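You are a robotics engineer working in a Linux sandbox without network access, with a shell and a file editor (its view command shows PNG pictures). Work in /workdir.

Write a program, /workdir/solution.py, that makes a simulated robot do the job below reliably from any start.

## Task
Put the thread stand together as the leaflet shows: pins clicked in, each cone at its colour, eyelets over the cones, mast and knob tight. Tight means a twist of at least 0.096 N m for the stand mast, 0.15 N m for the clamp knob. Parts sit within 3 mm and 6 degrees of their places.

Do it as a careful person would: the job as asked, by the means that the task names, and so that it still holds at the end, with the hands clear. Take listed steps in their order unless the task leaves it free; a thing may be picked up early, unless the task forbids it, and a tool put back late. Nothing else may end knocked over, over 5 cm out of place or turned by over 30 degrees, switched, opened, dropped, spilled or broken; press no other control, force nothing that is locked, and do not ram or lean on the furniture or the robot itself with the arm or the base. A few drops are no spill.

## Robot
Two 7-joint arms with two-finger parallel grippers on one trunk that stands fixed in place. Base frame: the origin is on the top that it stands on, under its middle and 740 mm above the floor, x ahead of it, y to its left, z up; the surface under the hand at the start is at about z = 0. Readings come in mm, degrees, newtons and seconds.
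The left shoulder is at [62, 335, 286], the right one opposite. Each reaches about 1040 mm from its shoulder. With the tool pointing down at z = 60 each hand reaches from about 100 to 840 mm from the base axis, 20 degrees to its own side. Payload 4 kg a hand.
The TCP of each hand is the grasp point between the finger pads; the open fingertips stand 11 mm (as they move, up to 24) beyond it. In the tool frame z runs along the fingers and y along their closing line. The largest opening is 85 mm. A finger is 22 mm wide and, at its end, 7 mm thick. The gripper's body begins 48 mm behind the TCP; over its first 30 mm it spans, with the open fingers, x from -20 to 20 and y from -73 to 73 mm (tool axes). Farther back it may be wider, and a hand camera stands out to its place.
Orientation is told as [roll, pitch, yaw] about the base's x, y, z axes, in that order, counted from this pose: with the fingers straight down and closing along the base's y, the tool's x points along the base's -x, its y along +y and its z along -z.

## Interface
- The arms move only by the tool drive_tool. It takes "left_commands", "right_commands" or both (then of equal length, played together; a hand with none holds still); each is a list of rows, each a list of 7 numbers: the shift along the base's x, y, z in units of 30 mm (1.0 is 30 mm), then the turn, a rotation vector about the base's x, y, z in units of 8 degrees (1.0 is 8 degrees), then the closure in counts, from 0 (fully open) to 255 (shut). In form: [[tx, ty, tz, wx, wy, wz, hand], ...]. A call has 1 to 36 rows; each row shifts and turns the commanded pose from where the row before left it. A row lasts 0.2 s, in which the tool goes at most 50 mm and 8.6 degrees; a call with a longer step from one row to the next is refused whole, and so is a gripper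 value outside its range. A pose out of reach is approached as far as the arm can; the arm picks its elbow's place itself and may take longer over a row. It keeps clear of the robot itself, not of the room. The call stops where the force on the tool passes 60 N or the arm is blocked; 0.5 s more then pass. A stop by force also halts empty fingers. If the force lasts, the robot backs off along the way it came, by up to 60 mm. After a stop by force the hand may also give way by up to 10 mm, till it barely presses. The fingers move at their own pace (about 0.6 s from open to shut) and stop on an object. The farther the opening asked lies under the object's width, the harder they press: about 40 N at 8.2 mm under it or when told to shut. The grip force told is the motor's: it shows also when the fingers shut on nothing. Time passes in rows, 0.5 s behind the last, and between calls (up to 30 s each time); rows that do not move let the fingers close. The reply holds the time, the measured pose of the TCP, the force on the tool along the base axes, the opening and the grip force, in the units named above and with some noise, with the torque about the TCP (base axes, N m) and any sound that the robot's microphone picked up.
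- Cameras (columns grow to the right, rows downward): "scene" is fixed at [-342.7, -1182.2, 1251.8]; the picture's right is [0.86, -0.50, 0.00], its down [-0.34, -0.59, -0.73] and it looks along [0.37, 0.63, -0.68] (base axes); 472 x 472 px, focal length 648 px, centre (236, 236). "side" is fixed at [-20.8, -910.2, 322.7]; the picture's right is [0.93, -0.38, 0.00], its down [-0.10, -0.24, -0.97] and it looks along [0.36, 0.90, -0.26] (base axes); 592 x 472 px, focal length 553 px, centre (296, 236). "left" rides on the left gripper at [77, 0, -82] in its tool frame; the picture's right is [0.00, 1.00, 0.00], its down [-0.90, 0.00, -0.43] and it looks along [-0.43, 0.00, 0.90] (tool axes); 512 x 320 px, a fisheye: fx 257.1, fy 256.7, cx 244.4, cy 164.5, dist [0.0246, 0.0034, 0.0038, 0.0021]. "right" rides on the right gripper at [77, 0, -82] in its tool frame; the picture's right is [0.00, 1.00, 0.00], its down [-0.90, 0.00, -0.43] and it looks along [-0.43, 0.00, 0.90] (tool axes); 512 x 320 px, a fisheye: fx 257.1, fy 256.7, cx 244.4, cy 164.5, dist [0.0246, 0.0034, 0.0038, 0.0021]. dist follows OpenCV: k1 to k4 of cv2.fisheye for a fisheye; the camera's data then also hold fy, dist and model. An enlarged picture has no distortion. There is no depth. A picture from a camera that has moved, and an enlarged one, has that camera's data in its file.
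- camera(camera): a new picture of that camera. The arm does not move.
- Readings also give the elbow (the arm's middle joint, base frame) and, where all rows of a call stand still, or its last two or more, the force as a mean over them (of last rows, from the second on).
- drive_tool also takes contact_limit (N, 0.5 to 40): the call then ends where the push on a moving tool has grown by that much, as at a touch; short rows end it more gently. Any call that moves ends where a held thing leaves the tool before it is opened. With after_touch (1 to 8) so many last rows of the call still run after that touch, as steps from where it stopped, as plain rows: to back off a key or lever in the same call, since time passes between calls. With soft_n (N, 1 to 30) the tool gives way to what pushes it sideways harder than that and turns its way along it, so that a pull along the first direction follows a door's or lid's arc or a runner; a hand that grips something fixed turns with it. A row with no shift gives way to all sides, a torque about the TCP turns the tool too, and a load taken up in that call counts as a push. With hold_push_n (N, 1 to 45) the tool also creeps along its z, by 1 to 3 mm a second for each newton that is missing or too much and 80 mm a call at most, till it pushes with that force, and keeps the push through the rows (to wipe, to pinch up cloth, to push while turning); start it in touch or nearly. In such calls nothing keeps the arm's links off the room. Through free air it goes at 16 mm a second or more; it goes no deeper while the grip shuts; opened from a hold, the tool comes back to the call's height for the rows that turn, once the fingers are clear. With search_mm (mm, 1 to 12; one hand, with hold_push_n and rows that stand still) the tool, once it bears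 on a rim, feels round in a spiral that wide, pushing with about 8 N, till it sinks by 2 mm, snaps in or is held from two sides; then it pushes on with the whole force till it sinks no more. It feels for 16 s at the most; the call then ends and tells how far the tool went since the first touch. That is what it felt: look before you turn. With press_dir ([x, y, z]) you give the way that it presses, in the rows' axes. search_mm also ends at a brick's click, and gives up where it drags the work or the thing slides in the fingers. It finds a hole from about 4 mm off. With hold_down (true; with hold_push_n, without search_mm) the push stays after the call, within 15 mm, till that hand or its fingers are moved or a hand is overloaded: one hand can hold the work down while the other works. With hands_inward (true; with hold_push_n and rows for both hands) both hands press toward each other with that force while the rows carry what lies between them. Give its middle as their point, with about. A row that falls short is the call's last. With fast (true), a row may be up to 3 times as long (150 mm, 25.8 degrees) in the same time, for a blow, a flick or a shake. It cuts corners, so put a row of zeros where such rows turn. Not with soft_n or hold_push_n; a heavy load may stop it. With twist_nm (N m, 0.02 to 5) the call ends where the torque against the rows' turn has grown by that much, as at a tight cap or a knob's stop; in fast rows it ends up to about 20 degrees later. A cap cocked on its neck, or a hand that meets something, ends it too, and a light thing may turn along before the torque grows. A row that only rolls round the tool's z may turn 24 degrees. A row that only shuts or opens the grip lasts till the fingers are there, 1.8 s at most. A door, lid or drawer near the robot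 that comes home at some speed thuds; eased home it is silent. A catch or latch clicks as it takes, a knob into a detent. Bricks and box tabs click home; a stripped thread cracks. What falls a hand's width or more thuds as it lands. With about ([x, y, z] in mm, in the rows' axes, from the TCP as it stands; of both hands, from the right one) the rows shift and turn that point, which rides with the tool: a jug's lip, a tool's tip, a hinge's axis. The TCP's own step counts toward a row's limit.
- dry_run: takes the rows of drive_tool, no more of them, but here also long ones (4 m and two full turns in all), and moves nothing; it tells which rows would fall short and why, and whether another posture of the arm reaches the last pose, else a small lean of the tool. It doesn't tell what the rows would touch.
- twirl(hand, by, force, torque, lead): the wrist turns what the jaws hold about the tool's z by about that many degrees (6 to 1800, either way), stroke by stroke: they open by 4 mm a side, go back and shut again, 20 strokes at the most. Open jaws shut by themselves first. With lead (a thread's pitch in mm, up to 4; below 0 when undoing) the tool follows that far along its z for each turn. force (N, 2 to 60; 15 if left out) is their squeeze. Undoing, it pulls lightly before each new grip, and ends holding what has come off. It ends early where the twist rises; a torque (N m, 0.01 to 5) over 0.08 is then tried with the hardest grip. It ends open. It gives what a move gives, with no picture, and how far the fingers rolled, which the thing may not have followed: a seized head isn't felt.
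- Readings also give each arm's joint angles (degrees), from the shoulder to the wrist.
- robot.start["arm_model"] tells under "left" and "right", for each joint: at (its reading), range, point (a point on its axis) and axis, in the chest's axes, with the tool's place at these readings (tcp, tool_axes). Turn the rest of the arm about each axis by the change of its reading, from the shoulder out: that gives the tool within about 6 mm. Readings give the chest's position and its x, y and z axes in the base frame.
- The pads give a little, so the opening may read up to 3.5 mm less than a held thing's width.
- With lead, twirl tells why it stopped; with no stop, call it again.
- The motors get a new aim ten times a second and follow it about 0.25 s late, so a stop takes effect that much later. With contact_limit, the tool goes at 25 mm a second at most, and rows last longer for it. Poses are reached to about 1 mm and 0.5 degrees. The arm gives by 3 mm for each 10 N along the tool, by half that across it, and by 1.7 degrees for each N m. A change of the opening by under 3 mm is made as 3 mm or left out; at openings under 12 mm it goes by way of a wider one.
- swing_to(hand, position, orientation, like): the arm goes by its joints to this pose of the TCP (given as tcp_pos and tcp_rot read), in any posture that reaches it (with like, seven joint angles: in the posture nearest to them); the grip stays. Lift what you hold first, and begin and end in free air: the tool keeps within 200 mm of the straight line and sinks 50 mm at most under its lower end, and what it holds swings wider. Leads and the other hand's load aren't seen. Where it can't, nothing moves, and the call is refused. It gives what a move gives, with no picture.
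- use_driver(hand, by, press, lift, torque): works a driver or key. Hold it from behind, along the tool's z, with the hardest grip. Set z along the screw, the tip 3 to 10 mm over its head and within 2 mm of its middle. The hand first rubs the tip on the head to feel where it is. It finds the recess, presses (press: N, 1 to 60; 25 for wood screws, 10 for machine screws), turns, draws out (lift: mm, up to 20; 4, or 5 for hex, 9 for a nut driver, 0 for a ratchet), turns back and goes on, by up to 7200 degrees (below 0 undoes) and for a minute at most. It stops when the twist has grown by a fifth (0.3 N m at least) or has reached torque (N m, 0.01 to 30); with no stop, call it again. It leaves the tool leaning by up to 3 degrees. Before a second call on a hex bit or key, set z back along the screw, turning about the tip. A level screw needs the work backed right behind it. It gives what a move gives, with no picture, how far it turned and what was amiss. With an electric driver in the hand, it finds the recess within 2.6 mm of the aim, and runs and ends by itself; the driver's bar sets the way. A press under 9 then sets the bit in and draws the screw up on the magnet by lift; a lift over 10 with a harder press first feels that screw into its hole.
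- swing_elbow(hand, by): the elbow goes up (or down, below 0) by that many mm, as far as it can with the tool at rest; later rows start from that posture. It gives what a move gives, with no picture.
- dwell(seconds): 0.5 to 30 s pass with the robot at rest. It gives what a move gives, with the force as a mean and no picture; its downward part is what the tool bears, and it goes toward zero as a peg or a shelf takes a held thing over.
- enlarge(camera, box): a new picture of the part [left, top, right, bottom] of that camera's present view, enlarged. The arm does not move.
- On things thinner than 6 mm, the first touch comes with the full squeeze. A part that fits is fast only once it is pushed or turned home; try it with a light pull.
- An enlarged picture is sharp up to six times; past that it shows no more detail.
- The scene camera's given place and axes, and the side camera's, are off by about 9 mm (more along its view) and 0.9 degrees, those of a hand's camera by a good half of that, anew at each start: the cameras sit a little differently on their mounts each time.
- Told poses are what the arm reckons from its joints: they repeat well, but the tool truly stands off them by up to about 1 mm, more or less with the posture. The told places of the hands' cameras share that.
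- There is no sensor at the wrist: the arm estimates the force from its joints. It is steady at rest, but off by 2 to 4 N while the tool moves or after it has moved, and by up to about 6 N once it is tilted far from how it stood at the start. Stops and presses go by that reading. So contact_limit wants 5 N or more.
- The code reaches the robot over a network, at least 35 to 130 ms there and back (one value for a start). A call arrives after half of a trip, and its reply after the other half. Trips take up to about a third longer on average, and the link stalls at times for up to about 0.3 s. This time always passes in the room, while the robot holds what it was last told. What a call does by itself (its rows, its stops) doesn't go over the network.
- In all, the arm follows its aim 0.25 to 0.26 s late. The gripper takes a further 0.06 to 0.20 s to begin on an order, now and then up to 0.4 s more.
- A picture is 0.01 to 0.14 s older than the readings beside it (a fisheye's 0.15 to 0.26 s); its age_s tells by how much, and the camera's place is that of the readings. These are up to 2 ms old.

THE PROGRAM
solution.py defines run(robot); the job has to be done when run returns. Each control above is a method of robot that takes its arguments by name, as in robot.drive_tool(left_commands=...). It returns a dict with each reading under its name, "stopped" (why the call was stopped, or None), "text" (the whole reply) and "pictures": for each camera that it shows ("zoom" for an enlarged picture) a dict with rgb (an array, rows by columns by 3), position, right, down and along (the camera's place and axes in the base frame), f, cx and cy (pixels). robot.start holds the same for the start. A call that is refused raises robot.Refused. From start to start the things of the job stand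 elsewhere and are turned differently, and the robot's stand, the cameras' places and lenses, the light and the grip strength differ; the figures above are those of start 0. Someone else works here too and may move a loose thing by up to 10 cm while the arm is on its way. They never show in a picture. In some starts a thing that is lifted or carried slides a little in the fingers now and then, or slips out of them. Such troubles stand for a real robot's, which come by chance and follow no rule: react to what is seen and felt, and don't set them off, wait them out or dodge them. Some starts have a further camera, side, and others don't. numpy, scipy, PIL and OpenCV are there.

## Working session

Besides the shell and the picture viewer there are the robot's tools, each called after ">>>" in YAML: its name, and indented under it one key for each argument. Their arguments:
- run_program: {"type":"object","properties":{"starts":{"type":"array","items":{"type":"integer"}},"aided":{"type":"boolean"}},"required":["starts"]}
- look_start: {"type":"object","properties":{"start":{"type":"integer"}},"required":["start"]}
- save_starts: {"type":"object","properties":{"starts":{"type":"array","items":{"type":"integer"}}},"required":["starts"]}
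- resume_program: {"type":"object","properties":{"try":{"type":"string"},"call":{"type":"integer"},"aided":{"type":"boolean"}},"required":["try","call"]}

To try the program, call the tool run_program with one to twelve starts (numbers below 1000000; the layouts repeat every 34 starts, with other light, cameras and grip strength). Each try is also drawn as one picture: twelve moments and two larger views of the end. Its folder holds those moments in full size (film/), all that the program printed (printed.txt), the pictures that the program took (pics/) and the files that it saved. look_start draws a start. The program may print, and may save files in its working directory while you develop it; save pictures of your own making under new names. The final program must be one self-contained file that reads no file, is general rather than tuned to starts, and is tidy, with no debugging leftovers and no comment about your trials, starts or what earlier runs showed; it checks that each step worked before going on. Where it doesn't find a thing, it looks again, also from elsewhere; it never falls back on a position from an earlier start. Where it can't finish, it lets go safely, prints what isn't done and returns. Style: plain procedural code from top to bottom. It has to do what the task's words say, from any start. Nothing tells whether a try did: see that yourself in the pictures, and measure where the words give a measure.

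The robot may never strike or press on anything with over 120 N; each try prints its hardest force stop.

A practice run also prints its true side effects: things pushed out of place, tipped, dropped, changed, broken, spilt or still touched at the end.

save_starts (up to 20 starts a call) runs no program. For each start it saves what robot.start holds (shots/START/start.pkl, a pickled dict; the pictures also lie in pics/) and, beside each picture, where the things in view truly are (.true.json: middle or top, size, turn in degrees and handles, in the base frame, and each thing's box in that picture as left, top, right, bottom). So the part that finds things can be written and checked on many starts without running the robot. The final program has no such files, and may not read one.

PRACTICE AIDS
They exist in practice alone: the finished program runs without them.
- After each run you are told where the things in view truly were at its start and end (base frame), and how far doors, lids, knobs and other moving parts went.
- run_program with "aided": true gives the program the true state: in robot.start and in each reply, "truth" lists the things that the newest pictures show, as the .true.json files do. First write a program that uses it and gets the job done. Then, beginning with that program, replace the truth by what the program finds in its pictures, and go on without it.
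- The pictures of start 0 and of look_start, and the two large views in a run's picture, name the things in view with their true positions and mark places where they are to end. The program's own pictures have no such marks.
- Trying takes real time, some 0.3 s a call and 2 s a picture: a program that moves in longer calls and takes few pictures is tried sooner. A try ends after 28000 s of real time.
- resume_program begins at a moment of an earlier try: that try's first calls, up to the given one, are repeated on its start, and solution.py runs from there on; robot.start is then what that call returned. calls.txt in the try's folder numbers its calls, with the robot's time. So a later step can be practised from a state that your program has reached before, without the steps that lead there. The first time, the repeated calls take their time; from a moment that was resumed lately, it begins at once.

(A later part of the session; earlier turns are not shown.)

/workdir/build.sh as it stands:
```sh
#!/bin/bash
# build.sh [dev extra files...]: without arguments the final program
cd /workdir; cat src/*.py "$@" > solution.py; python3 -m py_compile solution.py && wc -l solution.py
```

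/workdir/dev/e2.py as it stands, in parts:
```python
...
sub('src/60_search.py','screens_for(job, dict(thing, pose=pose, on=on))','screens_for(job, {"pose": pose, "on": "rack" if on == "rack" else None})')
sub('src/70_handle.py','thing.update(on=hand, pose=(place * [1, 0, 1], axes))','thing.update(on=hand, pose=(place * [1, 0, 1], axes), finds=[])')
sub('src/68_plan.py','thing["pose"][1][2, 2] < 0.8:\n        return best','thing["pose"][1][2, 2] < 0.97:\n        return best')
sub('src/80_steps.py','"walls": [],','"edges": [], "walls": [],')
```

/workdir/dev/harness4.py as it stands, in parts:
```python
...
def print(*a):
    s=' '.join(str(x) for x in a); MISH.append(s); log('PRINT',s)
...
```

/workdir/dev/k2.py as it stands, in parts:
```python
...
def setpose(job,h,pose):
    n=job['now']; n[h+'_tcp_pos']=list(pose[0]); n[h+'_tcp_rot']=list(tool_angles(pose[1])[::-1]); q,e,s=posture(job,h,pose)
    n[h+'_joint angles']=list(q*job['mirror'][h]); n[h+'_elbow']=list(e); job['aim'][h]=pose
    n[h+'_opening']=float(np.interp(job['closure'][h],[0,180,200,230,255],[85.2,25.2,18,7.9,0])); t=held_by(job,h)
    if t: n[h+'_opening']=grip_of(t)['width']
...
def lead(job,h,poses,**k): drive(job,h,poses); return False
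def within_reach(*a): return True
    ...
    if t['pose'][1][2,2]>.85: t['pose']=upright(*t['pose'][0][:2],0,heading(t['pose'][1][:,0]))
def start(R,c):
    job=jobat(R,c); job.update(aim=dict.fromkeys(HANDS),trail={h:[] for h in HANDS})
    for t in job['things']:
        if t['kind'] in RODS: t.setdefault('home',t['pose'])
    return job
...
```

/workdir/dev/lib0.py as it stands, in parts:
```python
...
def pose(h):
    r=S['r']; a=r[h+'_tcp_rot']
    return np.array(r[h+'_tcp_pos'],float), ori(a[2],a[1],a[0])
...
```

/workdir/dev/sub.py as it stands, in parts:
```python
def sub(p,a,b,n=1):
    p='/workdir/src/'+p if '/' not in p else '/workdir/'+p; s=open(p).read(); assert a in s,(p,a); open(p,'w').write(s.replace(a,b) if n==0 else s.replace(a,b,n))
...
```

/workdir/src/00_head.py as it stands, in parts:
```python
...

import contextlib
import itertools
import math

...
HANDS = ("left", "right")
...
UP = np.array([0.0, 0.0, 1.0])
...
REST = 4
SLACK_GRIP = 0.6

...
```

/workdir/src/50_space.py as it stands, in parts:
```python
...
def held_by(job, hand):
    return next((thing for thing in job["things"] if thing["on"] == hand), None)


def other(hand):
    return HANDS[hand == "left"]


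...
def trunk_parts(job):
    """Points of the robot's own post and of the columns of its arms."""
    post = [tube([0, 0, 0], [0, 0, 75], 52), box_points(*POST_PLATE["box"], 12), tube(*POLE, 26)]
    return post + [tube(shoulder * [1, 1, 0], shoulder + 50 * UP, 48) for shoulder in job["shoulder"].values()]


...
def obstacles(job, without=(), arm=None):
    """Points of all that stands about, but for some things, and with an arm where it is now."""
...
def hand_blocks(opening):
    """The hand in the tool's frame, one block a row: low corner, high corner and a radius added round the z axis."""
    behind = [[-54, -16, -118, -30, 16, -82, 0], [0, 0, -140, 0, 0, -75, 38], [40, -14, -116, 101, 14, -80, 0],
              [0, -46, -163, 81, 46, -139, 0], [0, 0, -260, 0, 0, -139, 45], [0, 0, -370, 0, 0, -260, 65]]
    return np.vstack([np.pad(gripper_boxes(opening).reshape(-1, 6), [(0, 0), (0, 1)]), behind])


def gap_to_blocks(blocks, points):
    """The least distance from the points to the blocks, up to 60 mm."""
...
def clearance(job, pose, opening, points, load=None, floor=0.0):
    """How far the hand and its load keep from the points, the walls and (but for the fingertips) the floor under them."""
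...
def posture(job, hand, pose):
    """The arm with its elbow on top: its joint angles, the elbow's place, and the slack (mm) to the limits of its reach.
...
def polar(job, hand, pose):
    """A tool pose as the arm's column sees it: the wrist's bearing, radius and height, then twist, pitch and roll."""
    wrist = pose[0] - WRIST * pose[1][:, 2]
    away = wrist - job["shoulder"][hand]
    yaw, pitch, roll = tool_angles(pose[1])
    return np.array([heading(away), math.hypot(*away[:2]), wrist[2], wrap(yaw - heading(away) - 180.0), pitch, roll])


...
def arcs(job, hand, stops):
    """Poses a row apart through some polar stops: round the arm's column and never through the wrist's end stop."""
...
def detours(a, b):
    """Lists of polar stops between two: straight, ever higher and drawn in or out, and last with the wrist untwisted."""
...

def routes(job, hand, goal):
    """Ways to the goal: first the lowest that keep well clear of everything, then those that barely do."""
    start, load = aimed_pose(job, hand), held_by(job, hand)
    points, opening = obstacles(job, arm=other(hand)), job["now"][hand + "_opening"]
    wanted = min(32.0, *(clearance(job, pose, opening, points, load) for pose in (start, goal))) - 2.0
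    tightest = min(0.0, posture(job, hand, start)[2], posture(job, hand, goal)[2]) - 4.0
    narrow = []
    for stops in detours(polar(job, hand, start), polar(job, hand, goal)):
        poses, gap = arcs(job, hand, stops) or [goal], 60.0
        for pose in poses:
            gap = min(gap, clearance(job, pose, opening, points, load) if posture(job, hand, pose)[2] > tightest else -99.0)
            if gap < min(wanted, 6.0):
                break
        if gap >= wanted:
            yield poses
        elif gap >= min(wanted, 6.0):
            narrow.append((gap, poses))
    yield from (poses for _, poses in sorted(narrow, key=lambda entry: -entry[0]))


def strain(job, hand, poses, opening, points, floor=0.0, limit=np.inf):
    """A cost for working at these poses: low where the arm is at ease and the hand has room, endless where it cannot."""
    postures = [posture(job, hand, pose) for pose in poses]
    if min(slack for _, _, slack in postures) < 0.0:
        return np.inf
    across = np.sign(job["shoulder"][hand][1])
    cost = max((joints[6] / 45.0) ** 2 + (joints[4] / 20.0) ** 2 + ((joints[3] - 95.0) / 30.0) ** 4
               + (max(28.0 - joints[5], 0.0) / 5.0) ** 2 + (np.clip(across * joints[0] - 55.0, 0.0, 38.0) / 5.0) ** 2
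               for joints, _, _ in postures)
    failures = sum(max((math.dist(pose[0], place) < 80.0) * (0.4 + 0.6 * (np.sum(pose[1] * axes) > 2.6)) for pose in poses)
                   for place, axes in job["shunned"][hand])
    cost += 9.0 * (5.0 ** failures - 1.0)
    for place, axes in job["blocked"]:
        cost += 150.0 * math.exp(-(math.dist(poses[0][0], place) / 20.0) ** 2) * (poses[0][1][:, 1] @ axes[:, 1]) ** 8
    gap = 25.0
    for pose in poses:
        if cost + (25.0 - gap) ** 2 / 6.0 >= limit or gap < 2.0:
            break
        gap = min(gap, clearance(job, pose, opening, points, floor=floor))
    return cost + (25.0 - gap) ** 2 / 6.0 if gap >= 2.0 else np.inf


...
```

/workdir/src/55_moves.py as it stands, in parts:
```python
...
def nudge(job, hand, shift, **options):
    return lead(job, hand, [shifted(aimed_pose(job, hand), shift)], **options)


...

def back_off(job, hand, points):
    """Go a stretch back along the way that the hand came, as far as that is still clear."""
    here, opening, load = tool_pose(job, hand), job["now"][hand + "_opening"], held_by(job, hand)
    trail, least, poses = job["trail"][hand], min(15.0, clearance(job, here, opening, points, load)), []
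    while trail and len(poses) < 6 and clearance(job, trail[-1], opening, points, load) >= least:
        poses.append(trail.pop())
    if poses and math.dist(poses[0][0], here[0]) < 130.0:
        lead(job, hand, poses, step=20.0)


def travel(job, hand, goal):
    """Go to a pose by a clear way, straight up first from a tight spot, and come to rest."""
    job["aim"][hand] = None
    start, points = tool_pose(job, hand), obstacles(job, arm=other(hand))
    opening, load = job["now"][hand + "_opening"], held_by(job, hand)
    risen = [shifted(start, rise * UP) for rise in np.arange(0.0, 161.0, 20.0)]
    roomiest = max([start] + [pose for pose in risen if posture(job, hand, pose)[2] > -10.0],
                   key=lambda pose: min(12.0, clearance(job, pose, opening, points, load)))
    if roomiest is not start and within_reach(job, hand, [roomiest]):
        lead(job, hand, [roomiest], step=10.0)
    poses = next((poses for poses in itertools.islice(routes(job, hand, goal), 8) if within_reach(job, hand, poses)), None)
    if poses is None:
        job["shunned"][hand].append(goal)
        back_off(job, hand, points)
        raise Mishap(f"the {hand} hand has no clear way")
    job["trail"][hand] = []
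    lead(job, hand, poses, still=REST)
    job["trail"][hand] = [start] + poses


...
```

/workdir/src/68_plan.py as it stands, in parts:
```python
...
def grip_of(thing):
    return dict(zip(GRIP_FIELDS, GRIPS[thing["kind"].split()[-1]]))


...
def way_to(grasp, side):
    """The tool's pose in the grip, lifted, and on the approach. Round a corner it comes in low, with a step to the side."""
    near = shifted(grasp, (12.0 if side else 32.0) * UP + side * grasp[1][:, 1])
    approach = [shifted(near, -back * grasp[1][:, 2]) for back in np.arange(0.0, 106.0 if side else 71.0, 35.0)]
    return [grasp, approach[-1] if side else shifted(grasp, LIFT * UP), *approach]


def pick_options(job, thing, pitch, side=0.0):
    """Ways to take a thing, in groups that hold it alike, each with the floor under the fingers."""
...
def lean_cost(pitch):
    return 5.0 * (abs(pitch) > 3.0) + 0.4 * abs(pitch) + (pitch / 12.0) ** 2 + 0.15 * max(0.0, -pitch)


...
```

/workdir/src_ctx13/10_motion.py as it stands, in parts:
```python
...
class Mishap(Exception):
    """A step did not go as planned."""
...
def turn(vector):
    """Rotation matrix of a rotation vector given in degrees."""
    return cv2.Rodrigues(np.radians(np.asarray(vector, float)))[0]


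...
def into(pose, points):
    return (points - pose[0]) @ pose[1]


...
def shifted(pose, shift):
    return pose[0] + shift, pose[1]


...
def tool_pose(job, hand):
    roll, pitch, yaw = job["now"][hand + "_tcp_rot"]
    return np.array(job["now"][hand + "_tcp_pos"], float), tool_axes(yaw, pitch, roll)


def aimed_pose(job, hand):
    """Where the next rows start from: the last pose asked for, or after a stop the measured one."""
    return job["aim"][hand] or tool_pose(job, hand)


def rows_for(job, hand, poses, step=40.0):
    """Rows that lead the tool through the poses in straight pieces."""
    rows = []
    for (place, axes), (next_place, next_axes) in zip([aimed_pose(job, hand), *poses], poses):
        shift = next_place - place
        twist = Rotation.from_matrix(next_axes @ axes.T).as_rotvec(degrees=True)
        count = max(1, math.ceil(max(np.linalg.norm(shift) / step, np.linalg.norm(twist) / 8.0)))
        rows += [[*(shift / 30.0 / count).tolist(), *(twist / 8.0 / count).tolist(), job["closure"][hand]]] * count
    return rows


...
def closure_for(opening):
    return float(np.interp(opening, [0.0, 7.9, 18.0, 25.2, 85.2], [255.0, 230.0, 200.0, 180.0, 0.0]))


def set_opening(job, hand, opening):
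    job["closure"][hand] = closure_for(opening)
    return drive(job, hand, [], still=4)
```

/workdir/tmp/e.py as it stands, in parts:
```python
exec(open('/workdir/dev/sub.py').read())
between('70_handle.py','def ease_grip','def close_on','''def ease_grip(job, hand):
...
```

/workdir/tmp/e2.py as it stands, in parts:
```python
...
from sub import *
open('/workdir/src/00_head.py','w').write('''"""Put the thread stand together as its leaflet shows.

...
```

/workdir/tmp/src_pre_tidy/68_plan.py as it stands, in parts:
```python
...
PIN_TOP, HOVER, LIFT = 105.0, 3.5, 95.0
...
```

```bash
cd /workdir && diff <(cat src_ctx13/*.py) <(cat src/*.py) | cut -c1-150
```

```text
25a26
> POST_PLATE, POLE = {"box": ([-108, -30, 82], [78, 30, 112])}, np.array([[15.0, 0.0, 110.0], [-215.0, 0.0, 900.0]])
816c817
<     """What may hide some of a thing: the turned parts near it, the base, and the wood round its foot in the rack."""
---
>     """What may hide some of a thing: the turned parts near it, the post, the base, and the wood round it in the rack."""
820a822
>     screens += [(POST_PLATE, upright(0, 0))] * (math.hypot(*place[:2]) < 200.0)
835,836c837
<     post = [tube([0, 0, 0], [0, 0, 75], 52), box_points([-105, -35, 75], [85, 35, 110], 12),
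<             tube([15, 0, 110], [-215, 0, 900], 26)]
---
>     post = [tube([0, 0, 0], [0, 0, 75], 52), box_points(*POST_PLATE["box"], 12), tube(*POLE, 26)]
904c905
<     angles = min(110.0 - bend, bend - 12.0, 110.0 - abs(swivel), 145.0 - abs(roll), 150.0 - abs(bearing))
---
>     angles = min(110.0 - bend, bend - 12.0, 110.0 - abs(swivel), 145.0 - abs(roll), 160.0 - abs(bearing))
906c907,909
<     slack = min(reach - 252.0, 715.0 - reach, radius - 150.0, 3.0 * angles, *walls)
---
>     forearm = np.linspace(elbow, shoulder + span, 6) - POLE[0]
>     pole = np.linalg.norm(np.cross(forearm, unit(POLE[1] - POLE[0])), axis=1).min() - 80.0 if abs(bearing) > 80.0 else np.inf
>     slack = min(reach - 252.0, 715.0 - reach, radius - 150.0, 3.0 * angles, pole, *walls)
934a938,948
> def detours(a, b):
>     """Lists of polar stops between two: straight, ever higher and drawn in or out, and last with the wrist untwisted."""
>     radii = (None, 330.0, 470.0) if max(abs(a[0]), abs(b[0])) < 100.0 else (None, 330.0, 200.0)
>     yield [a, b]
>     for twist, height, radius in itertools.product((1.0, 0.0), np.arange(min(a[2], b[2]), 900.0, 35.0), radii):
>         widest = np.interp(height, [300, 500, 600, 700, 800, 900], [710, 660, 570, 470, 340, 160])
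>         tops = [np.r_[stop[0], min(stop[1], widest), height, twist * stop[3], stop[4:]] for stop in (a, b)]
>         middles = [np.r_[top[0], min(radius, widest), top[2:]] for top in tops] if radius else []
>         yield [a, tops[0], *middles, tops[1], b]
> 
> 
939d952
<     a, b = polar(job, hand, start), polar(job, hand, goal)
943,959c956,965
<     for height in [None, *np.arange(min(a[2], b[2]), 900.0, 35.0)]:
<         for radius in [None] if height is None else [None, 330.0, 470.0]:
<             stops = [a, b]
<             if height is not None:
<                 widest = np.interp(height, [300, 500, 600, 700, 800, 900], [710, 660, 570, 470, 340, 160])
<                 tops = [np.r_[stop[0], min(stop[1], widest), height, stop[3:]] for stop in (a, b)]
<                 middles = [np.r_[top[0], min(radius, widest), top[2:]] for top in tops] if radius else []
<                 stops = [a, tops[0], *middles, tops[1], b]
<             poses, gap = arcs(job, hand, stops) or [goal], 60.0
<             for pose in poses:
<                 gap = min(gap, clearance(job, pose, opening, points, load) if posture(job, hand, pose)[2] > tightest else -99.0)
<                 if gap < min(wanted, 6.0):
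<                     break
<             if gap >= wanted:
<                 yield poses
<             elif gap >= min(wanted, 6.0):
<                 narrow.append((gap, poses))
---
>     for stops in detours(polar(job, hand, start), polar(job, hand, goal)):
>         poses, gap = arcs(job, hand, stops) or [goal], 60.0
>         for pose in poses:
>             gap = min(gap, clearance(job, pose, opening, points, load) if posture(job, hand, pose)[2] > tightest else -99.0)
>             if gap < min(wanted, 6.0):
>                 break
>         if gap >= wanted:
>             yield poses
>         elif gap >= min(wanted, 6.0):
>             narrow.append((gap, poses))
970c976
<                + (max(28.0 - joints[5], 0.0) / 5.0) ** 2 + (max(across * joints[0] - 55.0, 0.0) / 5.0) ** 2
---
>                + (max(28.0 - joints[5], 0.0) / 5.0) ** 2 + (np.clip(across * joints[0] - 55.0, 0.0, 38.0) / 5.0) ** 2
972,973c978,980
<     for place, axes in job["shunned"][hand]:
<         cost += max((np.linalg.norm(pose[0] - place) < 80.0) * (12.0 + 25.0 * (np.sum(pose[1] * axes) > 2.6)) for pose in poses)
---
>     failures = sum(max((math.dist(pose[0], place) < 80.0) * (0.4 + 0.6 * (np.sum(pose[1] * axes) > 2.6)) for pose in poses)
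>                    for place, axes in job["shunned"][hand])
>     cost += 9.0 * (5.0 ** failures - 1.0)
1030a1038,1043
> def roll_wrist(job, hand, angle):
>     """Turn the tool about its own axis till the wrist's last joint stands at about an angle."""
>     (place, axes), roll = aimed_pose(job, hand), (job["now"][hand + "_joint angles"] * job["mirror"][hand])[6]
>     lead(job, hand, [(place, axes @ turn([0, 0, (angle - roll) * k / 3])) for k in (1, 2, 3)])
> 
> 
1132a1146,1148
>         behind = from_polar(job, hand, -outward * 145.0, 290.0, 500.0)
>         if job["edges"] and all(normal @ behind[0] < level for normal, level in job["edges"]):
>             poses.append(behind)
1153c1169,1171
<     """Note the table's edges as outward normals and distances. Beyond the far ones there may be walls."""
---
>     """Note the table's edges as outward normals and distances.
> 
>     There may be walls beyond the far ones, but for the side that the leaflet is read from."""
1162c1180,1181
<     job["walls"] = [(normal, level + 10.0) for normal, level in job["edges"] if level > 300.0 and normal[0] > -0.5]
---
>     fronts = [[-1.0, 0.0, 0.0]] + [-thing["pose"][1][:, 1] for thing in job["things"] if thing["kind"] == "leaflet" and thing["on"]]
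>     job["walls"] = [(normal, level + 10.0) for normal, level in job["edges"] if level > 300.0 and max(fronts @ normal) < 0.8]
1345c1364
<     guesses = [joined(pose, (0.14 * droop * UP, turn([droop, 0, 0]))) for droop in droops]
---
>     guesses = [joined(pose, (droop * np.array([0.0, 0.12, 0.14]), turn([droop, 0, 0]))) for droop in droops]
1458,1459c1477,1482
< def pick_options(job, thing, pitch):
<     """Ways to take a thing, in groups that hold it alike, each with the floor under the fingers.
---
> def way_to(grasp, side):
>     """The tool's pose in the grip, lifted, and on the approach. Round a corner it comes in low, with a step to the side."""
>     near = shifted(grasp, (12.0 if side else 32.0) * UP + side * grasp[1][:, 1])
>     approach = [shifted(near, -back * grasp[1][:, 2]) for back in np.arange(0.0, 106.0 if side else 71.0, 35.0)]
>     return [grasp, approach[-1] if side else shifted(grasp, LIFT * UP), *approach]
> 
1461c1484,1485
<     A way is the tool's pose in the grip, lifted, and on the approach."""
---
> def pick_options(job, thing, pitch, side=0.0):
>     """Ways to take a thing, in groups that hold it alike, each with the floor under the fingers."""
1466c1490
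<     groups = []
---
>     solid, groups = solid_of(job, thing), []
1470c1494,1497
<         depth = min(grip["depth"], point[2] - floor - 1.5) if standing else min(22.0, point[2] - floor - 0.5 - 1.5 * (grip["width"] > 40.0))
---
>         if standing:
>             depth = min(grip["depth"], point[2] - floor - 1.5)
>         else:
>             depth = min(22.0, point[2] - floor - 0.5 - 1.5 * (grip["width"] > 40.0))
1472,1475c1499,1501
<         if depth > 2.0 and gap_to_blocks(hand_blocks(grip["open"]), into(grasps[0], out_of(pose, shape["solid"]))) > 2.0:
<             ways = [[grasp, shifted(grasp, LIFT * UP)] + [shifted(grasp, 32 * UP - back * grasp[1][:, 2]) for back in (0, 35, 70)]
<                     for grasp in grasps]
<             groups.append((floor, ways))
---
>         flat = solid[:, 2].max() < floor + 11.0
>         if depth > 2.0 and gap_to_blocks(hand_blocks(grip["open"]), into(grasps[0], solid)) > 2.0 and (flat or not side):
>             groups.append((floor, [way_to(grasp, side) for grasp in grasps]))
1590,1592c1616,1618
<     for pitch in sorted(np.arange(-70.0, 71.0, 5.0), key=lean_cost):
<         cost = lean_cost(pitch)
<         for (floor, group), hand in itertools.product(pick_options(job, thing, pitch) if cost < best[0] else [], HANDS):
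---
>     for side, pitch in itertools.product((0.0, 30.0, -30.0), sorted(np.arange(-70.0, 71.0, 5.0), key=lean_cost)):
>         cost = lean_cost(pitch) + 5.0 * abs(side)
>         for (floor, group), hand in itertools.product(pick_options(job, thing, pitch, side) if cost < best[0] else [], HANDS):
1633a1660
>     lifted, near, *_, far = (pose[0] - poses[0][0] for pose in poses[1:])
1636c1663
<     for width, rises in ((4.0 if thing["on"] == "rack" else 9.0, (32.0, 12.0)), (2.5, (12.0, 0.0))):
---
>     for width, shifts in ((4.0 if thing["on"] == "rack" else 9.0, (near, 12.0 * UP)), (2.5, (12.0 * UP, 0.0))):
1639c1666
<         touched = lead(job, hand, [shifted(grasp, rise * UP) for rise in rises], step=5.0, still=REST, contact_limit=8.0)
---
>         touched = lead(job, hand, [shifted(grasp, shift) for shift in shifts], step=5.0, still=REST, contact_limit=8.0)
1642c1669
<         settle(job, hand, shifted(grasp, rises[-1] * UP + touched * UP))
---
>         settle(job, hand, shifted(grasp, shifts[-1] + touched * UP))
1647c1674
<         nudge(job, hand, 60.0 * UP, step=15.0)
---
>         lead(job, hand, [shifted(aimed_pose(job, hand), shift) for shift in (12.0 * UP, near, lifted)], step=15.0)
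1650,1651c1677,1679
<     nudge(job, hand, 32.0 * UP, step=6.0)
<     lead(job, hand, [shifted(grasp, LIFT * UP)], step=20.0, still=2)
---
>     lead(job, hand, [shifted(aimed_pose(job, hand), shift) for shift in (12.0 * UP, near)], step=7.0)
>     overhung = clearance(job, shifted(grasp, lifted), grip_of(thing)["width"], np.vstack(trunk_parts(job)), thing) < 2.0
>     lead(job, hand, [shifted(grasp, far if overhung else lifted)], step=20.0, still=2)
1977c2005,2007
<     """Turn a part till the twist has risen to its torque, and try again if that comes before the end of its thread."""
---
>     """Turn a part till the twist has risen to its torque, and try again if that comes before the end of its thread.
> 
>     After a short first turn the open hand winds back each time, so that its strokes keep off the wrist's end stop."""
1979,1980c2009,2010
<     for _ in range(8):
<         stopped = twirl(job, hand, thing, 900)
---
>     for by in [100] + 7 * [900]:
>         stopped = twirl(job, hand, thing, by)
1986a2017
>         roll_wrist(job, hand, -75.0)
2028a2060
>     job["shunned"][hand].pop()
```

```bash
cd /workdir && cp -r src src_ctx14 && python3 - <<'EOF'
exec(open('/workdir/dev/sub.py').read())
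s=open('src/68_plan.py').read()
a=s.index('def way_to('); b=s.index('def pick_options(')
s=s[:a]+s[b:]
s=s.replace('''def pick_options(job, thing, pitch, side=0.0):
    """Ways to take a thing, in groups that hold it alike, each with the floor under the fingers."""''','''def pick_options(job, thing, pitch):
    """Ways to take a thing, in groups that hold it alike, each with the floor under the fingers.

    A way is the tool's pose in the grip, lifted, and on the approach."""''')
s=s.replace('''        flat = solid[:, 2].max() < floor + 11.0
        if depth > 2.0 and gap_to_blocks(hand_blocks(grip["open"]), into(grasps[0], solid)) > 2.0 and (flat or not side):
            groups.append((floor, [way_to(grasp, side) for grasp in grasps]))
''','''        if depth > 2.0 and gap_to_blocks(hand_blocks(grip["open"]), into(grasps[0], solid)) > 2.0:
            ways = [[grasp, shifted(grasp, LIFT * UP)] + [shifted(grasp, 32 * UP - back * grasp[1][:, 2]) for back in (0, 35, 70)]
                    for grasp in grasps]
            groups.append((floor, ways))
''')
s=s.replace('''    for side, pitch in itertools.product((0.0, 30.0, -30.0), sorted(np.arange(-70.0, 71.0, 5.0), key=lean_cost)):
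        cost = lean_cost(pitch) + 5.0 * abs(side)
        for (floor, group), hand in itertools.product(pick_options(job, thing, pitch, side) if cost < best[0] else [], HANDS):''','''    for pitch in sorted(np.arange(-70.0, 71.0, 5.0), key=lean_cost):
        cost = lean_cost(pitch)
        for (floor, group), hand in itertools.product(pick_options(job, thing, pitch) if cost < best[0] else [], HANDS):''')
open('src/68_plan.py','w').write(s)
s=open('src/70_handle.py').read()
s=s.replace('''    lifted, near, *_, far = (pose[0] - poses[0][0] for pose in poses[1:])
''','')
s=s.replace('''    for width, shifts in ((4.0 if thing["on"] == "rack" else 9.0, (near, 12.0 * UP)), (2.5, (12.0 * UP, 0.0))):''','''    for width, rises in ((4.0 if thing["on"] == "rack" else 9.0, (32.0, 12.0)), (2.5, (12.0, 0.0))):''')
s=s.replace('[shifted(grasp, shift) for shift in shifts], step=5.0','[shifted(grasp, rise * UP) for rise in rises], step=5.0')
s=s.replace('shifted(grasp, shifts[-1] + touched * UP)','shifted(grasp, (rises[-1] + touched) * UP)')
s=s.replace('''        lead(job, hand, [shifted(aimed_pose(job, hand), shift) for shift in (12.0 * UP, near, lifted)], step=15.0)
''','''        nudge(job, hand, 60.0 * UP, step=15.0)
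''')
s=s.replace('''    lead(job, hand, [shifted(aimed_pose(job, hand), shift) for shift in (12.0 * UP, near)], step=7.0)
    overhung = clearance(job, shifted(grasp, lifted), grip_of(thing)["width"], np.vstack(trunk_parts(job)), thing) < 2.0
    lead(job, hand, [shifted(grasp, far if overhung else lifted)], step=20.0, still=2)
''','''    nudge(job, hand, 32.0 * UP, step=6.0)
    overhung = clearance(job, poses[1], grip_of(thing)["width"], np.vstack(trunk_parts(job)), thing) < 2.0
    lead(job, hand, [shifted(poses[-1 if overhung else 1], grasp[0] - poses[0][0])], step=20.0, still=2)
''')
open('src/70_handle.py','w').write(s)
EOF
sed -n '/^def pick(/,/^def put_down/p' src/70_handle.py; time python3 dev/k2.py 2>&1 | sed -n 1,40p
```

```text
def pick(job, hand, thing, poses):
    """Take a thing, with a look at it from afar and one from close by, and lift it clear."""
    was, least = thing["pose"], 0.45 if thing["pose"][1][2, 2] > 0.999 else 0.3
    job["closure"][hand] = closure_for(grip_of(thing)["open"])
    travel(job, hand, poses[-1])
    for width, rises in ((4.0 if thing["on"] == "rack" else 9.0, (32.0, 12.0)), (2.5, (12.0, 0.0))):
        look_at(job, hand, thing, width, least)
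        grasp = joined(thing["pose"], relative(was, poses[0]))
        touched = lead(job, hand, [shifted(grasp, rise * UP) for rise in rises], step=5.0, still=REST, contact_limit=8.0)
        if touched and tool_pose(job, hand)[0][2] > grasp[0][2] + 2.0:
            break
        settle(job, hand, shifted(grasp, (rises[-1] + touched) * UP))
    grip = squared(held_as(thing, tool_pose(job, hand)))
    if tool_pose(job, hand)[0][2] > grasp[0][2] + 2.5 or not close_on(job, hand, thing):
        thing["on"] = None
        job["blocked"].append(grasp)
        nudge(job, hand, 60.0 * UP, step=15.0)
        raise Mishap(f"the fingers did not get hold of the {thing['kind']}")
    thing.update(on=hand, pose=grip, taken=True, finds=[])
    nudge(job, hand, 32.0 * UP, step=6.0)
    overhung = clearance(job, poses[1], grip_of(thing)["width"], np.vstack(trunk_parts(job)), thing) < 2.0
    lead(job, hand, [shifted(poses[-1 if overhung else 1], grasp[0] - poses[0][0])], step=20.0, still=2)
    measure_grip(job, hand)


def put_down(job, hand):
[(array([0.01, 1.  , 0.  ]), 407), (array([-1.  ,  0.01,  0.  ]), 199), (array([-0.01, -1.  ,  0.  ]), 445), (array([ 1.  , -0.01,  0.  ]), 936)] 2
the pin at the red mark
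  pick pin right [ 240. -146.    6.] [180.  -0.] [-46.  17.   0. 138.   0.  25.  46.] slack 31
the pin at the green mark
  pick pin right [ 195. -146.    6.] [180.  -0.] [-54.  15.   0. 142.   0.  23.  54.] slack 5
the pin at the yellow mark
  pick pin right [ 150. -145.    6.] [-165.   -5.] [-59.  14.   0. 143.   8.  26.  37.] slack 1
the pin at the blue mark
  pick pin right [ 105. -145.    6.] [-165.  -15.] [-59.  17.   0. 141.  19.  34.  27.] slack 12
the pad at the red mark
  pick pad right [250. 149.   0.] [-105.   -0.] [-68.  47.   0.  92.   0.  41.  -7.] slack 87
the pad at the green mark
  pick pad right [159. 246.   0.] [180.  -0.] [-80.  54.   0.  75.   0.  51.  80.] slack 116
the pad at the yellow mark
  pick pad left [ 187. -336.    0.] [60. -0.] [79. 67.  0. 45.  0. 68. 41.] slack 35
the pad at the yellow mark: the left hand has no clear way
  pick pad left [ 187. -336.    0.] [60. -0.] [79. 67.  0. 45.  0. 68. 41.] slack 35
the pad at the yellow mark: the left hand has no clear way
  pick pad left [-91.  32.   0.] [-60. -35.] [150.  43.   0. 138.  92.  35.  -2.] slack 28
the pad at the blue mark
  pick pad left [ 187. -336.    0.] [60. -0.] [79. 67.  0. 45.  0. 68. 41.] slack 35
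the pad at the blue mark: the left hand has no clear way
  pick pad left [ 187. -336.    0.] [60. -0.] [79. 67.  0. 45.  0. 68. 41.] slack 35
the pad at the blue mark: the left hand has no clear way
  pick pad left [ 187. -336.    0.] [60. -0.] [79. 67.  0. 45.  0. 68. 41.] slack 35
the pad at the blue mark: the left hand has no clear way
  pick pad left [ 187. -336.    0.] [60. -0.] [79. 67.  0. 45.  0. 68. 41.] slack 35
the pad at the blue mark: the left hand has no clear way
  pick pad left [ 187. -336.    0.] [60. -0.] [79. 67.  0. 45.  0. 68. 41.] slack 35
the pad at the blue mark: the left hand has no clear way
  pick pad left [ 187. -336.    0.] [60. -0.] [79. 67.  0. 45.  0. 68. 41.] slack 35
the pad at the blue mark: the left hand has no clear way
FAILED
the insert at the red mark
  pick insert left [473. 184.   0.] [150.  -0.] [ 19.  40.   0. 108.   0.  32.  11.] slack 59
the insert at the green mark
  pick insert left [501. 120.   0.] [120.  -0.] [26. 44.  0. 98.  0. 38. 34.] slack 78
the insert at the yellow mark
  pick insert left [722. 221.   0.] [165.  -0.] [ 9. 65.  0. 48.  0. 67.  6.] slack 42
the insert at the blue mark
real	0m37.010s
user	0m36.745s
sys	0m0.281s
```

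```bash
cd /workdir && grep -n 'closure' src/*.py
```

```text
src/10_motion.py:89:        rows += [[*(shift / 30.0 / count).tolist(), *(twist / 8.0 / count).tolist(), job["closure"][hand]]] * count
src/10_motion.py:95:    rows = rows_for(job, hand, poses, step) + [[0.0] * 6 + [job["closure"][hand]]] * still
src/10_motion.py:108:    rows = [[*part[:, :6].sum(axis=0).tolist(), job["closure"][hand]] for part in np.array_split(rows, min(len(rows), 36))]
src/10_motion.py:112:def closure_for(opening):
src/10_motion.py:117:    job["closure"][hand] = closure_for(opening)
src/60_search.py:20:    job["closure"].update(dict.fromkeys(hands, 0.0))
src/70_handle.py:35:    job["closure"][hand] = closure_for(grip_of(thing)["open"])
src/70_handle.py:179:    job["closure"][hand], was = closure_for(opening), guide["pose"]
src/80_steps.py:170:    job["aim"][hand], job["closure"][hand] = None, closure_for(reply[hand + "_opening"])
src/80_steps.py:268:           "aim": dict.fromkeys(HANDS), "closure": dict.fromkeys(HANDS, 0.0), "shunned": {hand: [] for hand in HANDS},
```

```bash
cd /workdir && python3 - <<'EOF'
exec(open('/workdir/dev/sub.py').read())
sub('00_head.py','import contextlib\nimport itertools','import contextlib\nimport heapq\nimport itertools')
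sub('10_motion.py','''def rows_for(job, hand, poses, step=40.0):''','''def closure(job, hand):
    """The counts for the opening that is asked of a hand."""
    return float(np.interp(job["opening"][hand], [0.0, 7.9, 18.0, 25.2, 85.2], [255.0, 230.0, 200.0, 180.0, 0.0]))


def rows_for(job, hand, poses, step=40.0):''')
s=open('src/10_motion.py').read()
a=s.index('def closure_for('); b=s.index('def set_opening(')
s=s[:a]+s[b:]
s=s.replace('job["closure"][hand] = closure_for(opening)','job["opening"][hand] = opening').replace('job["closure"][hand]','closure(job, hand)')
open('src/10_motion.py','w').write(s)
sub('60_search.py','job["closure"].update(dict.fromkeys(hands, 0.0))','job["opening"].update(dict.fromkeys(hands, WIDE))')
sub('70_handle.py','job["closure"][hand] = closure_for(grip_of(thing)["open"])','job["opening"][hand] = grip_of(thing)["open"]')
sub('70_handle.py','job["closure"][hand], was = closure_for(opening), guide["pose"]','job["opening"][hand], was = opening, guide["pose"]')
sub('80_steps.py','job["closure"][hand] = None, closure_for(reply[hand + "_opening"])','job["opening"][hand] = None, reply[hand + "_opening"]')
sub('80_steps.py','"closure": dict.fromkeys(HANDS, 0.0)','"opening": dict.fromkeys(HANDS, WIDE)')
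sub('00_head.py','SLACK_GRIP = 0.6','WIDE, SLACK_GRIP = 85.2, 0.6')
sub('10_motion.py','25.2, 85.2]','25.2, WIDE]')
sub('60_search.py','''    fronts = [[-1.0, 0.0, 0.0]] + [-thing["pose"][1][:, 1] for thing in job["things"] if thing["kind"] == "leaflet" and thing["on"]]
''','''    leaflets = [thing for thing in job["things"] if thing["kind"] == "leaflet" and thing["on"]]
    fronts = [[-1.0, 0.0, 0.0]] + [-leaflet["pose"][1][:, 1] for leaflet in leaflets]
''')
s=open('src/50_space.py').read()
a=s.index('def routes('); b=s.index('def strain(')
s=s[:a]+'''def room_for(job, hand):
    """A function that tells the hand's clearance at a pose, with its fingers and load and the other arm as they are."""
    points, load = obstacles(job, arm=other(hand)), held_by(job, hand)
    opening = job["now"][hand + "_opening"] if load else job["opening"][hand]
    return lambda pose: clearance(job, pose, opening, points, load)


def sweeps(job, hand, start, goal, room):
    """Ways round the arm's column: first the lowest that keep well clear of everything, then those that barely do."""
    wanted = min(32.0, room(start), room(goal)) - 2.0
    tightest = min(0.0, posture(job, hand, start)[2], posture(job, hand, goal)[2]) - 4.0
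    narrow = []
    for stops in detours(polar(job, hand, start), polar(job, hand, goal)):
        poses, gap = arcs(job, hand, stops) or [goal], 60.0
        for pose in poses:
            gap = min(gap, room(pose) if posture(job, hand, pose)[2] > tightest else -99.0)
            if gap < min(wanted, 6.0):
                break
        if gap >= wanted:
            yield poses
        elif gap >= min(wanted, 6.0):
            narrow.append((gap, poses))
    yield from (poses for _, poses in sorted(narrow, key=lambda entry: -entry[0]))


def way_out(job, hand, pose, room):
    """Small steps that wind from a pose out of a niche, by the way that keeps the most room. None if there is no way."""
    moves, tightest = np.vstack([np.eye(6, dtype=int), -np.eye(6, dtype=int)[[0, 1, 3, 4, 5]]]), min(0.0, posture(job, hand, pose)[2])
    queue, seen = [(-room(pose), (0,) * 6, [pose])], {(0,) * 6}
    while queue and len(seen) < 8000:
        lack, cell, poses = heapq.heappop(queue)
        if lack < -30.0:
            return poses
        for near in set(map(tuple, cell + moves)) - seen:
            seen.add(near)
            step = (pose[0] + 8.0 * np.array(near[:3]), turn([0, 0, 8 * near[5]]) @ turn([2 * near[3], 2 * near[4], 0]) @ pose[1])
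            gap = room(step) if posture(job, hand, step)[2] >= tightest else 0.0
            if gap > 2.0:
                heapq.heappush(queue, (-gap, near, poses + [step]))
    return None


def routes(job, hand, goal, room):
    """Some ways to the goal: plain sweeps, and then sweeps that begin and end by winding through a niche."""
    start = aimed_pose(job, hand)
    yield from itertools.islice(sweeps(job, hand, start, goal, room), 8)
    leaving, arriving = (way_out(job, hand, pose, room) or [pose] for pose in (start, goal))
    if len(leaving + arriving) > 2:
        for poses in itertools.islice(sweeps(job, hand, leaving[-1], arriving[-1], room), 4):
            yield leaving + poses + arriving[::-1]


'''+s[b:]
open('src/50_space.py','w').write(s)
s=open('src/55_moves.py').read()
a=s.index('def back_off('); b=s.index('    job["trail"][hand] = []')
s=s[:a]+'''def back_off(job, hand, room):
    """Go a stretch back along the way that the hand came, as far as that is still clear."""
    here, trail, poses = tool_pose(job, hand), job["trail"][hand], []
    while trail and len(poses) < 6 and room(trail[-1]) >= min(15.0, room(here)):
        poses.append(trail.pop())
    if poses and math.dist(poses[0][0], here[0]) < 130.0:
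        lead(job, hand, poses, step=20.0)


def travel(job, hand, goal):
    """Go to a pose by a clear way, straight up first from a tight spot, and come to rest."""
    job["aim"][hand] = None
    start, room = tool_pose(job, hand), room_for(job, hand)
    risen = itertools.takewhile(lambda pose: room(pose) > min(4.0, room(start)) - 1.0 and posture(job, hand, pose)[2] > -10.0,
                                (shifted(start, rise * UP) for rise in np.arange(20.0, 161.0, 20.0)))
    roomiest = max([start, *risen], key=lambda pose: min(12.0, room(pose)))
    if roomiest is not start and within_reach(job, hand, [roomiest]):
        lead(job, hand, [roomiest], step=10.0)
    poses = next((poses for poses in routes(job, hand, goal, room) if within_reach(job, hand, poses)), None)
    if poses is None:
        job["shunned"][hand].append(goal)
        back_off(job, hand, room)
        raise Mishap(f"the {hand} hand has no clear way")
'''+s[b:]
open('src/55_moves.py','w').write(s)
s=open('dev/k2.py').read()
s=s.replace("float(np.interp(job['closure'][h],[0,180,200,230,255],[85.2,25.2,18,7.9,0]))","job['opening'][h]").replace("job.update(aim=","job.update(opening=dict.fromkeys(HANDS,85.2),aim=")
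s=s.replace("def start(R,c)","""_wo=way_out
def way_out(job,h,p,room):
    r=_wo(job,h,p,room); print('   way out',h,p[0].round(),None if r is None else (len(r),round(min(room(q) for q in r)),r[-1][0].round())); return r
def start(R,c)""")
open('dev/k2.py','w').write(s)
EOF
./build.sh; time python3 dev/k2.py 2>&1 | sed -n 10,70p
```

```text
2177 solution.py
the pad at the red mark
  pick pad right [250. 149.   0.] [-105.   -0.] [-68.  47.   0.  92.   0.  41.  -7.] slack 87
the pad at the green mark
  pick pad right [159. 246.   0.] [180.  -0.] [-80.  54.   0.  75.   0.  51.  80.] slack 116
the pad at the yellow mark
  pick pad left [ 187. -336.    0.] [60. -0.] [79. 67.  0. 45.  0. 68. 41.] slack 35
   way out left [297. 496. 470.] (1, 60, array([297., 496., 470.]))
   way out left [ 187. -336.  126.] (50, 8, array([ 211., -352.,  286.]))
   way out left [ 187. -336.  139.] (46, 10, array([ 203., -376.,  259.]))
   way out left [343.  18. 164.] (1, 35, array([343.,  18., 164.]))
the pad at the blue mark
  pick pad left [-91.  32.   0.] [-60. -35.] [150.  43.   0. 138.  92.  35.  -2.] slack 28
the insert at the red mark
  pick insert left [473. 184.   0.] [150.  -0.] [ 19.  40.   0. 108.   0.  32.  11.] slack 59
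the insert at the green mark
  pick insert left [501. 120.   0.] [120.  -0.] [26. 44.  0. 98.  0. 38. 34.] slack 78
the insert at the yellow mark
  pick insert left [722. 221.   0.] [165.  -0.] [ 9. 65.  0. 48.  0. 67.  6.] slack 42
the insert at the blue mark
  pick insert left [758.  12.   0.] [150.  15.] [24. 68.  0. 43. -2. 54.  7.] slack 31
the red cone
  pick red cone right [838. -96.   0.] [-165.   25.] [-17.  65.   0.  44.  -1.  45.   3.] slack 33
the green cone
  pick green cone right [ 633. -133.    0.] [-165.   -0.] [-19.  53.   0.  68.   0.  60.   4.] slack 102
the yellow cone
  pick yellow cone left [652.  14.   0.] [150.  -0.] [28. 62.  0. 46.  0. 72.  2.] slack 36
the blue cone
  pick blue cone right [720. -97.   0.] [-165.   10.] [-20.  58.   0.  56.  -1.  56.   5.] slack 64
the mast
  pick mast left [  45. -145.    6.] [90. -0.] [92. 29.  0. 91.  0. 60. -2.] slack 82
the guide bar
  pick bar left [ 450. -141.    0.] [90. -0.] [49. 55.  0. 73.  0. 52. 41.] slack 120
the knob
  pick knob left [ 71. -83.   0.] [135.  -0.] [ 88.  39.   0. 113.   0.  28. -43.] slack 49
real	0m24.806s
user	0m24.619s
sys	0m0.214s
```

```bash
cd /workdir && python3 - <<'EOF'
exec(open('/workdir/dev/sub.py').read())
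sub('55_moves.py','''    risen = itertools.takewhile(lambda pose: room(pose) > min(4.0, room(start)) - 1.0 and posture(job, hand, pose)[2] > -10.0,
                                (shifted(start, rise * UP) for rise in np.arange(20.0, 161.0, 20.0)))
    roomiest = max([start, *risen], key=lambda pose: min(12.0, room(pose)))
''','''    risen = [shifted(start, rise * UP) for rise in np.arange(20.0, 161.0, 20.0)]
    risen = itertools.takewhile(lambda pose: room(pose) > min(4.0, room(start)) - 1.0, risen)
    roomiest = max([start] + [pose for pose in risen if posture(job, hand, pose)[2] > -10.0],
                   key=lambda pose: min(12.0, room(pose)))
''')
sub('50_space.py','''    moves, tightest = np.vstack([np.eye(6, dtype=int), -np.eye(6, dtype=int)[[0, 1, 3, 4, 5]]]), min(0.0, posture(job, hand, pose)[2])
''','''    moves = np.vstack([np.eye(6), -np.eye(6)[[0, 1, 3, 4, 5]]]).astype(int)
    tightest = min(0.0, posture(job, hand, pose)[2])
''')
sub('50_space.py','''            step = (pose[0] + 8.0 * np.array(near[:3]), turn([0, 0, 8 * near[5]]) @ turn([2 * near[3], 2 * near[4], 0]) @ pose[1])
''','''            x, y, z, roll, pitch, yaw = np.multiply(near, [8.0, 8.0, 8.0, 2.0, 2.0, 8.0])
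            step = (pose[0] + [x, y, z], turn([0, 0, yaw]) @ turn([roll, pitch, 0]) @ pose[1])
''')
EOF
./build.sh && python3 dev/lint.py | grep -v shadows; awk 'length>130 {print FILENAME": "FNR}' src/*.py
python3 - <<'EOF'
import glob,pickle,re,numpy as np,math
seen={}
for d in sorted(glob.glob('/workdir/runs/0[2-4]*_start*'))[::-1]:
    L=int(d.split('start')[-1])%34
    if L in seen: continue
    fs=sorted(glob.glob(d+'/job*.pkl'))
    if len(fs)<2: continue
    try: j=pickle.load(open(fs[1],'rb'))
    except Exception as e: continue
    l=[t for t in j['things'] if t['kind']=='leaflet']
    if l and l[0]['pose'] is not None:
        f=-l[0]['pose'][1][:,1]; seen[L]=(round(math.degrees(math.atan2(f[1],f[0]))),l[0]['pose'][0][:2].round().astype(int).tolist(),[round(float(x[1])) for x in j['edges']])
for L in sorted(seen): print(L,*seen[L])
print('missing',set(range(34))-set(seen))
EOF
```

```text
2180 solution.py
unused top {'run'}
0 -179 [565, -153] [632, 52, 664, 792]
1 178 [496, -51] [744, 676, 100, 616]
2 -177 [556, 93] [716, 52, 564, 792]
3 179 [556, -16] [628, 52, 668, 792]
4 178 [576, 44] [792, 680, 52, 616]
5 89 [460, -186] [407, 199, 445, 936]
6 -177 [514, -18] [680, 100, 616, 744]
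7 179 [563, 117] [716, 52, 564, 792]
8 179 [559, -28] [792, 628, 52, 668]
9 179 [568, -89] [789, 626, 53, 671]
10 -178 [535, -158] [530, 52, 720, 796]
11 -179 [573, 77] [716, 52, 568, 796]
12 179 [568, -84] [793, 627, 53, 666]
13 179 [576, 72] [690, 50, 605, 785]
14 -179 [576, -21] [628, 52, 668, 792]
15 177 [483, 158] [716, 100, 516, 744]
16 -179 [577, 86] [792, 716, 52, 568]
17 -179 [548, 93] [716, 52, 568, 796]
18 178 [551, -72] [628, 52, 664, 792]
19 -174 [496, 93] [716, 104, 568, 744]
20 -174 [509, 60] [745, 678, 102, 619]
21 -178 [569, -92] [580, 48, 716, 792]
22 -178 [571, -51] [789, 626, 52, 670]
23 -179 [533, -28] [682, 51, 614, 794]
24 180 [523, 218] [716, 52, 516, 792]
25 178 [578, 161] [716, 52, 568, 792]
26 179 [475, 61] [716, 104, 516, 744]
27 -179 [574, 39] [716, 52, 568, 792]
28 179 [527, 66] [680, 52, 620, 796]
29 -178 [578, 101] [716, 52, 568, 796]
30 -178 [538, -187] [528, 52, 720, 796]
31 -174 [558, -60] [795, 626, 50, 666]
32 180 [572, 158] [680, 52, 616, 792]
33 179 [482, 13] [680, 104, 616, 744]
missing set()
```

```bash
cd /workdir && ./build.sh dev/harness4.py
```

```text
2293 solution.py
```

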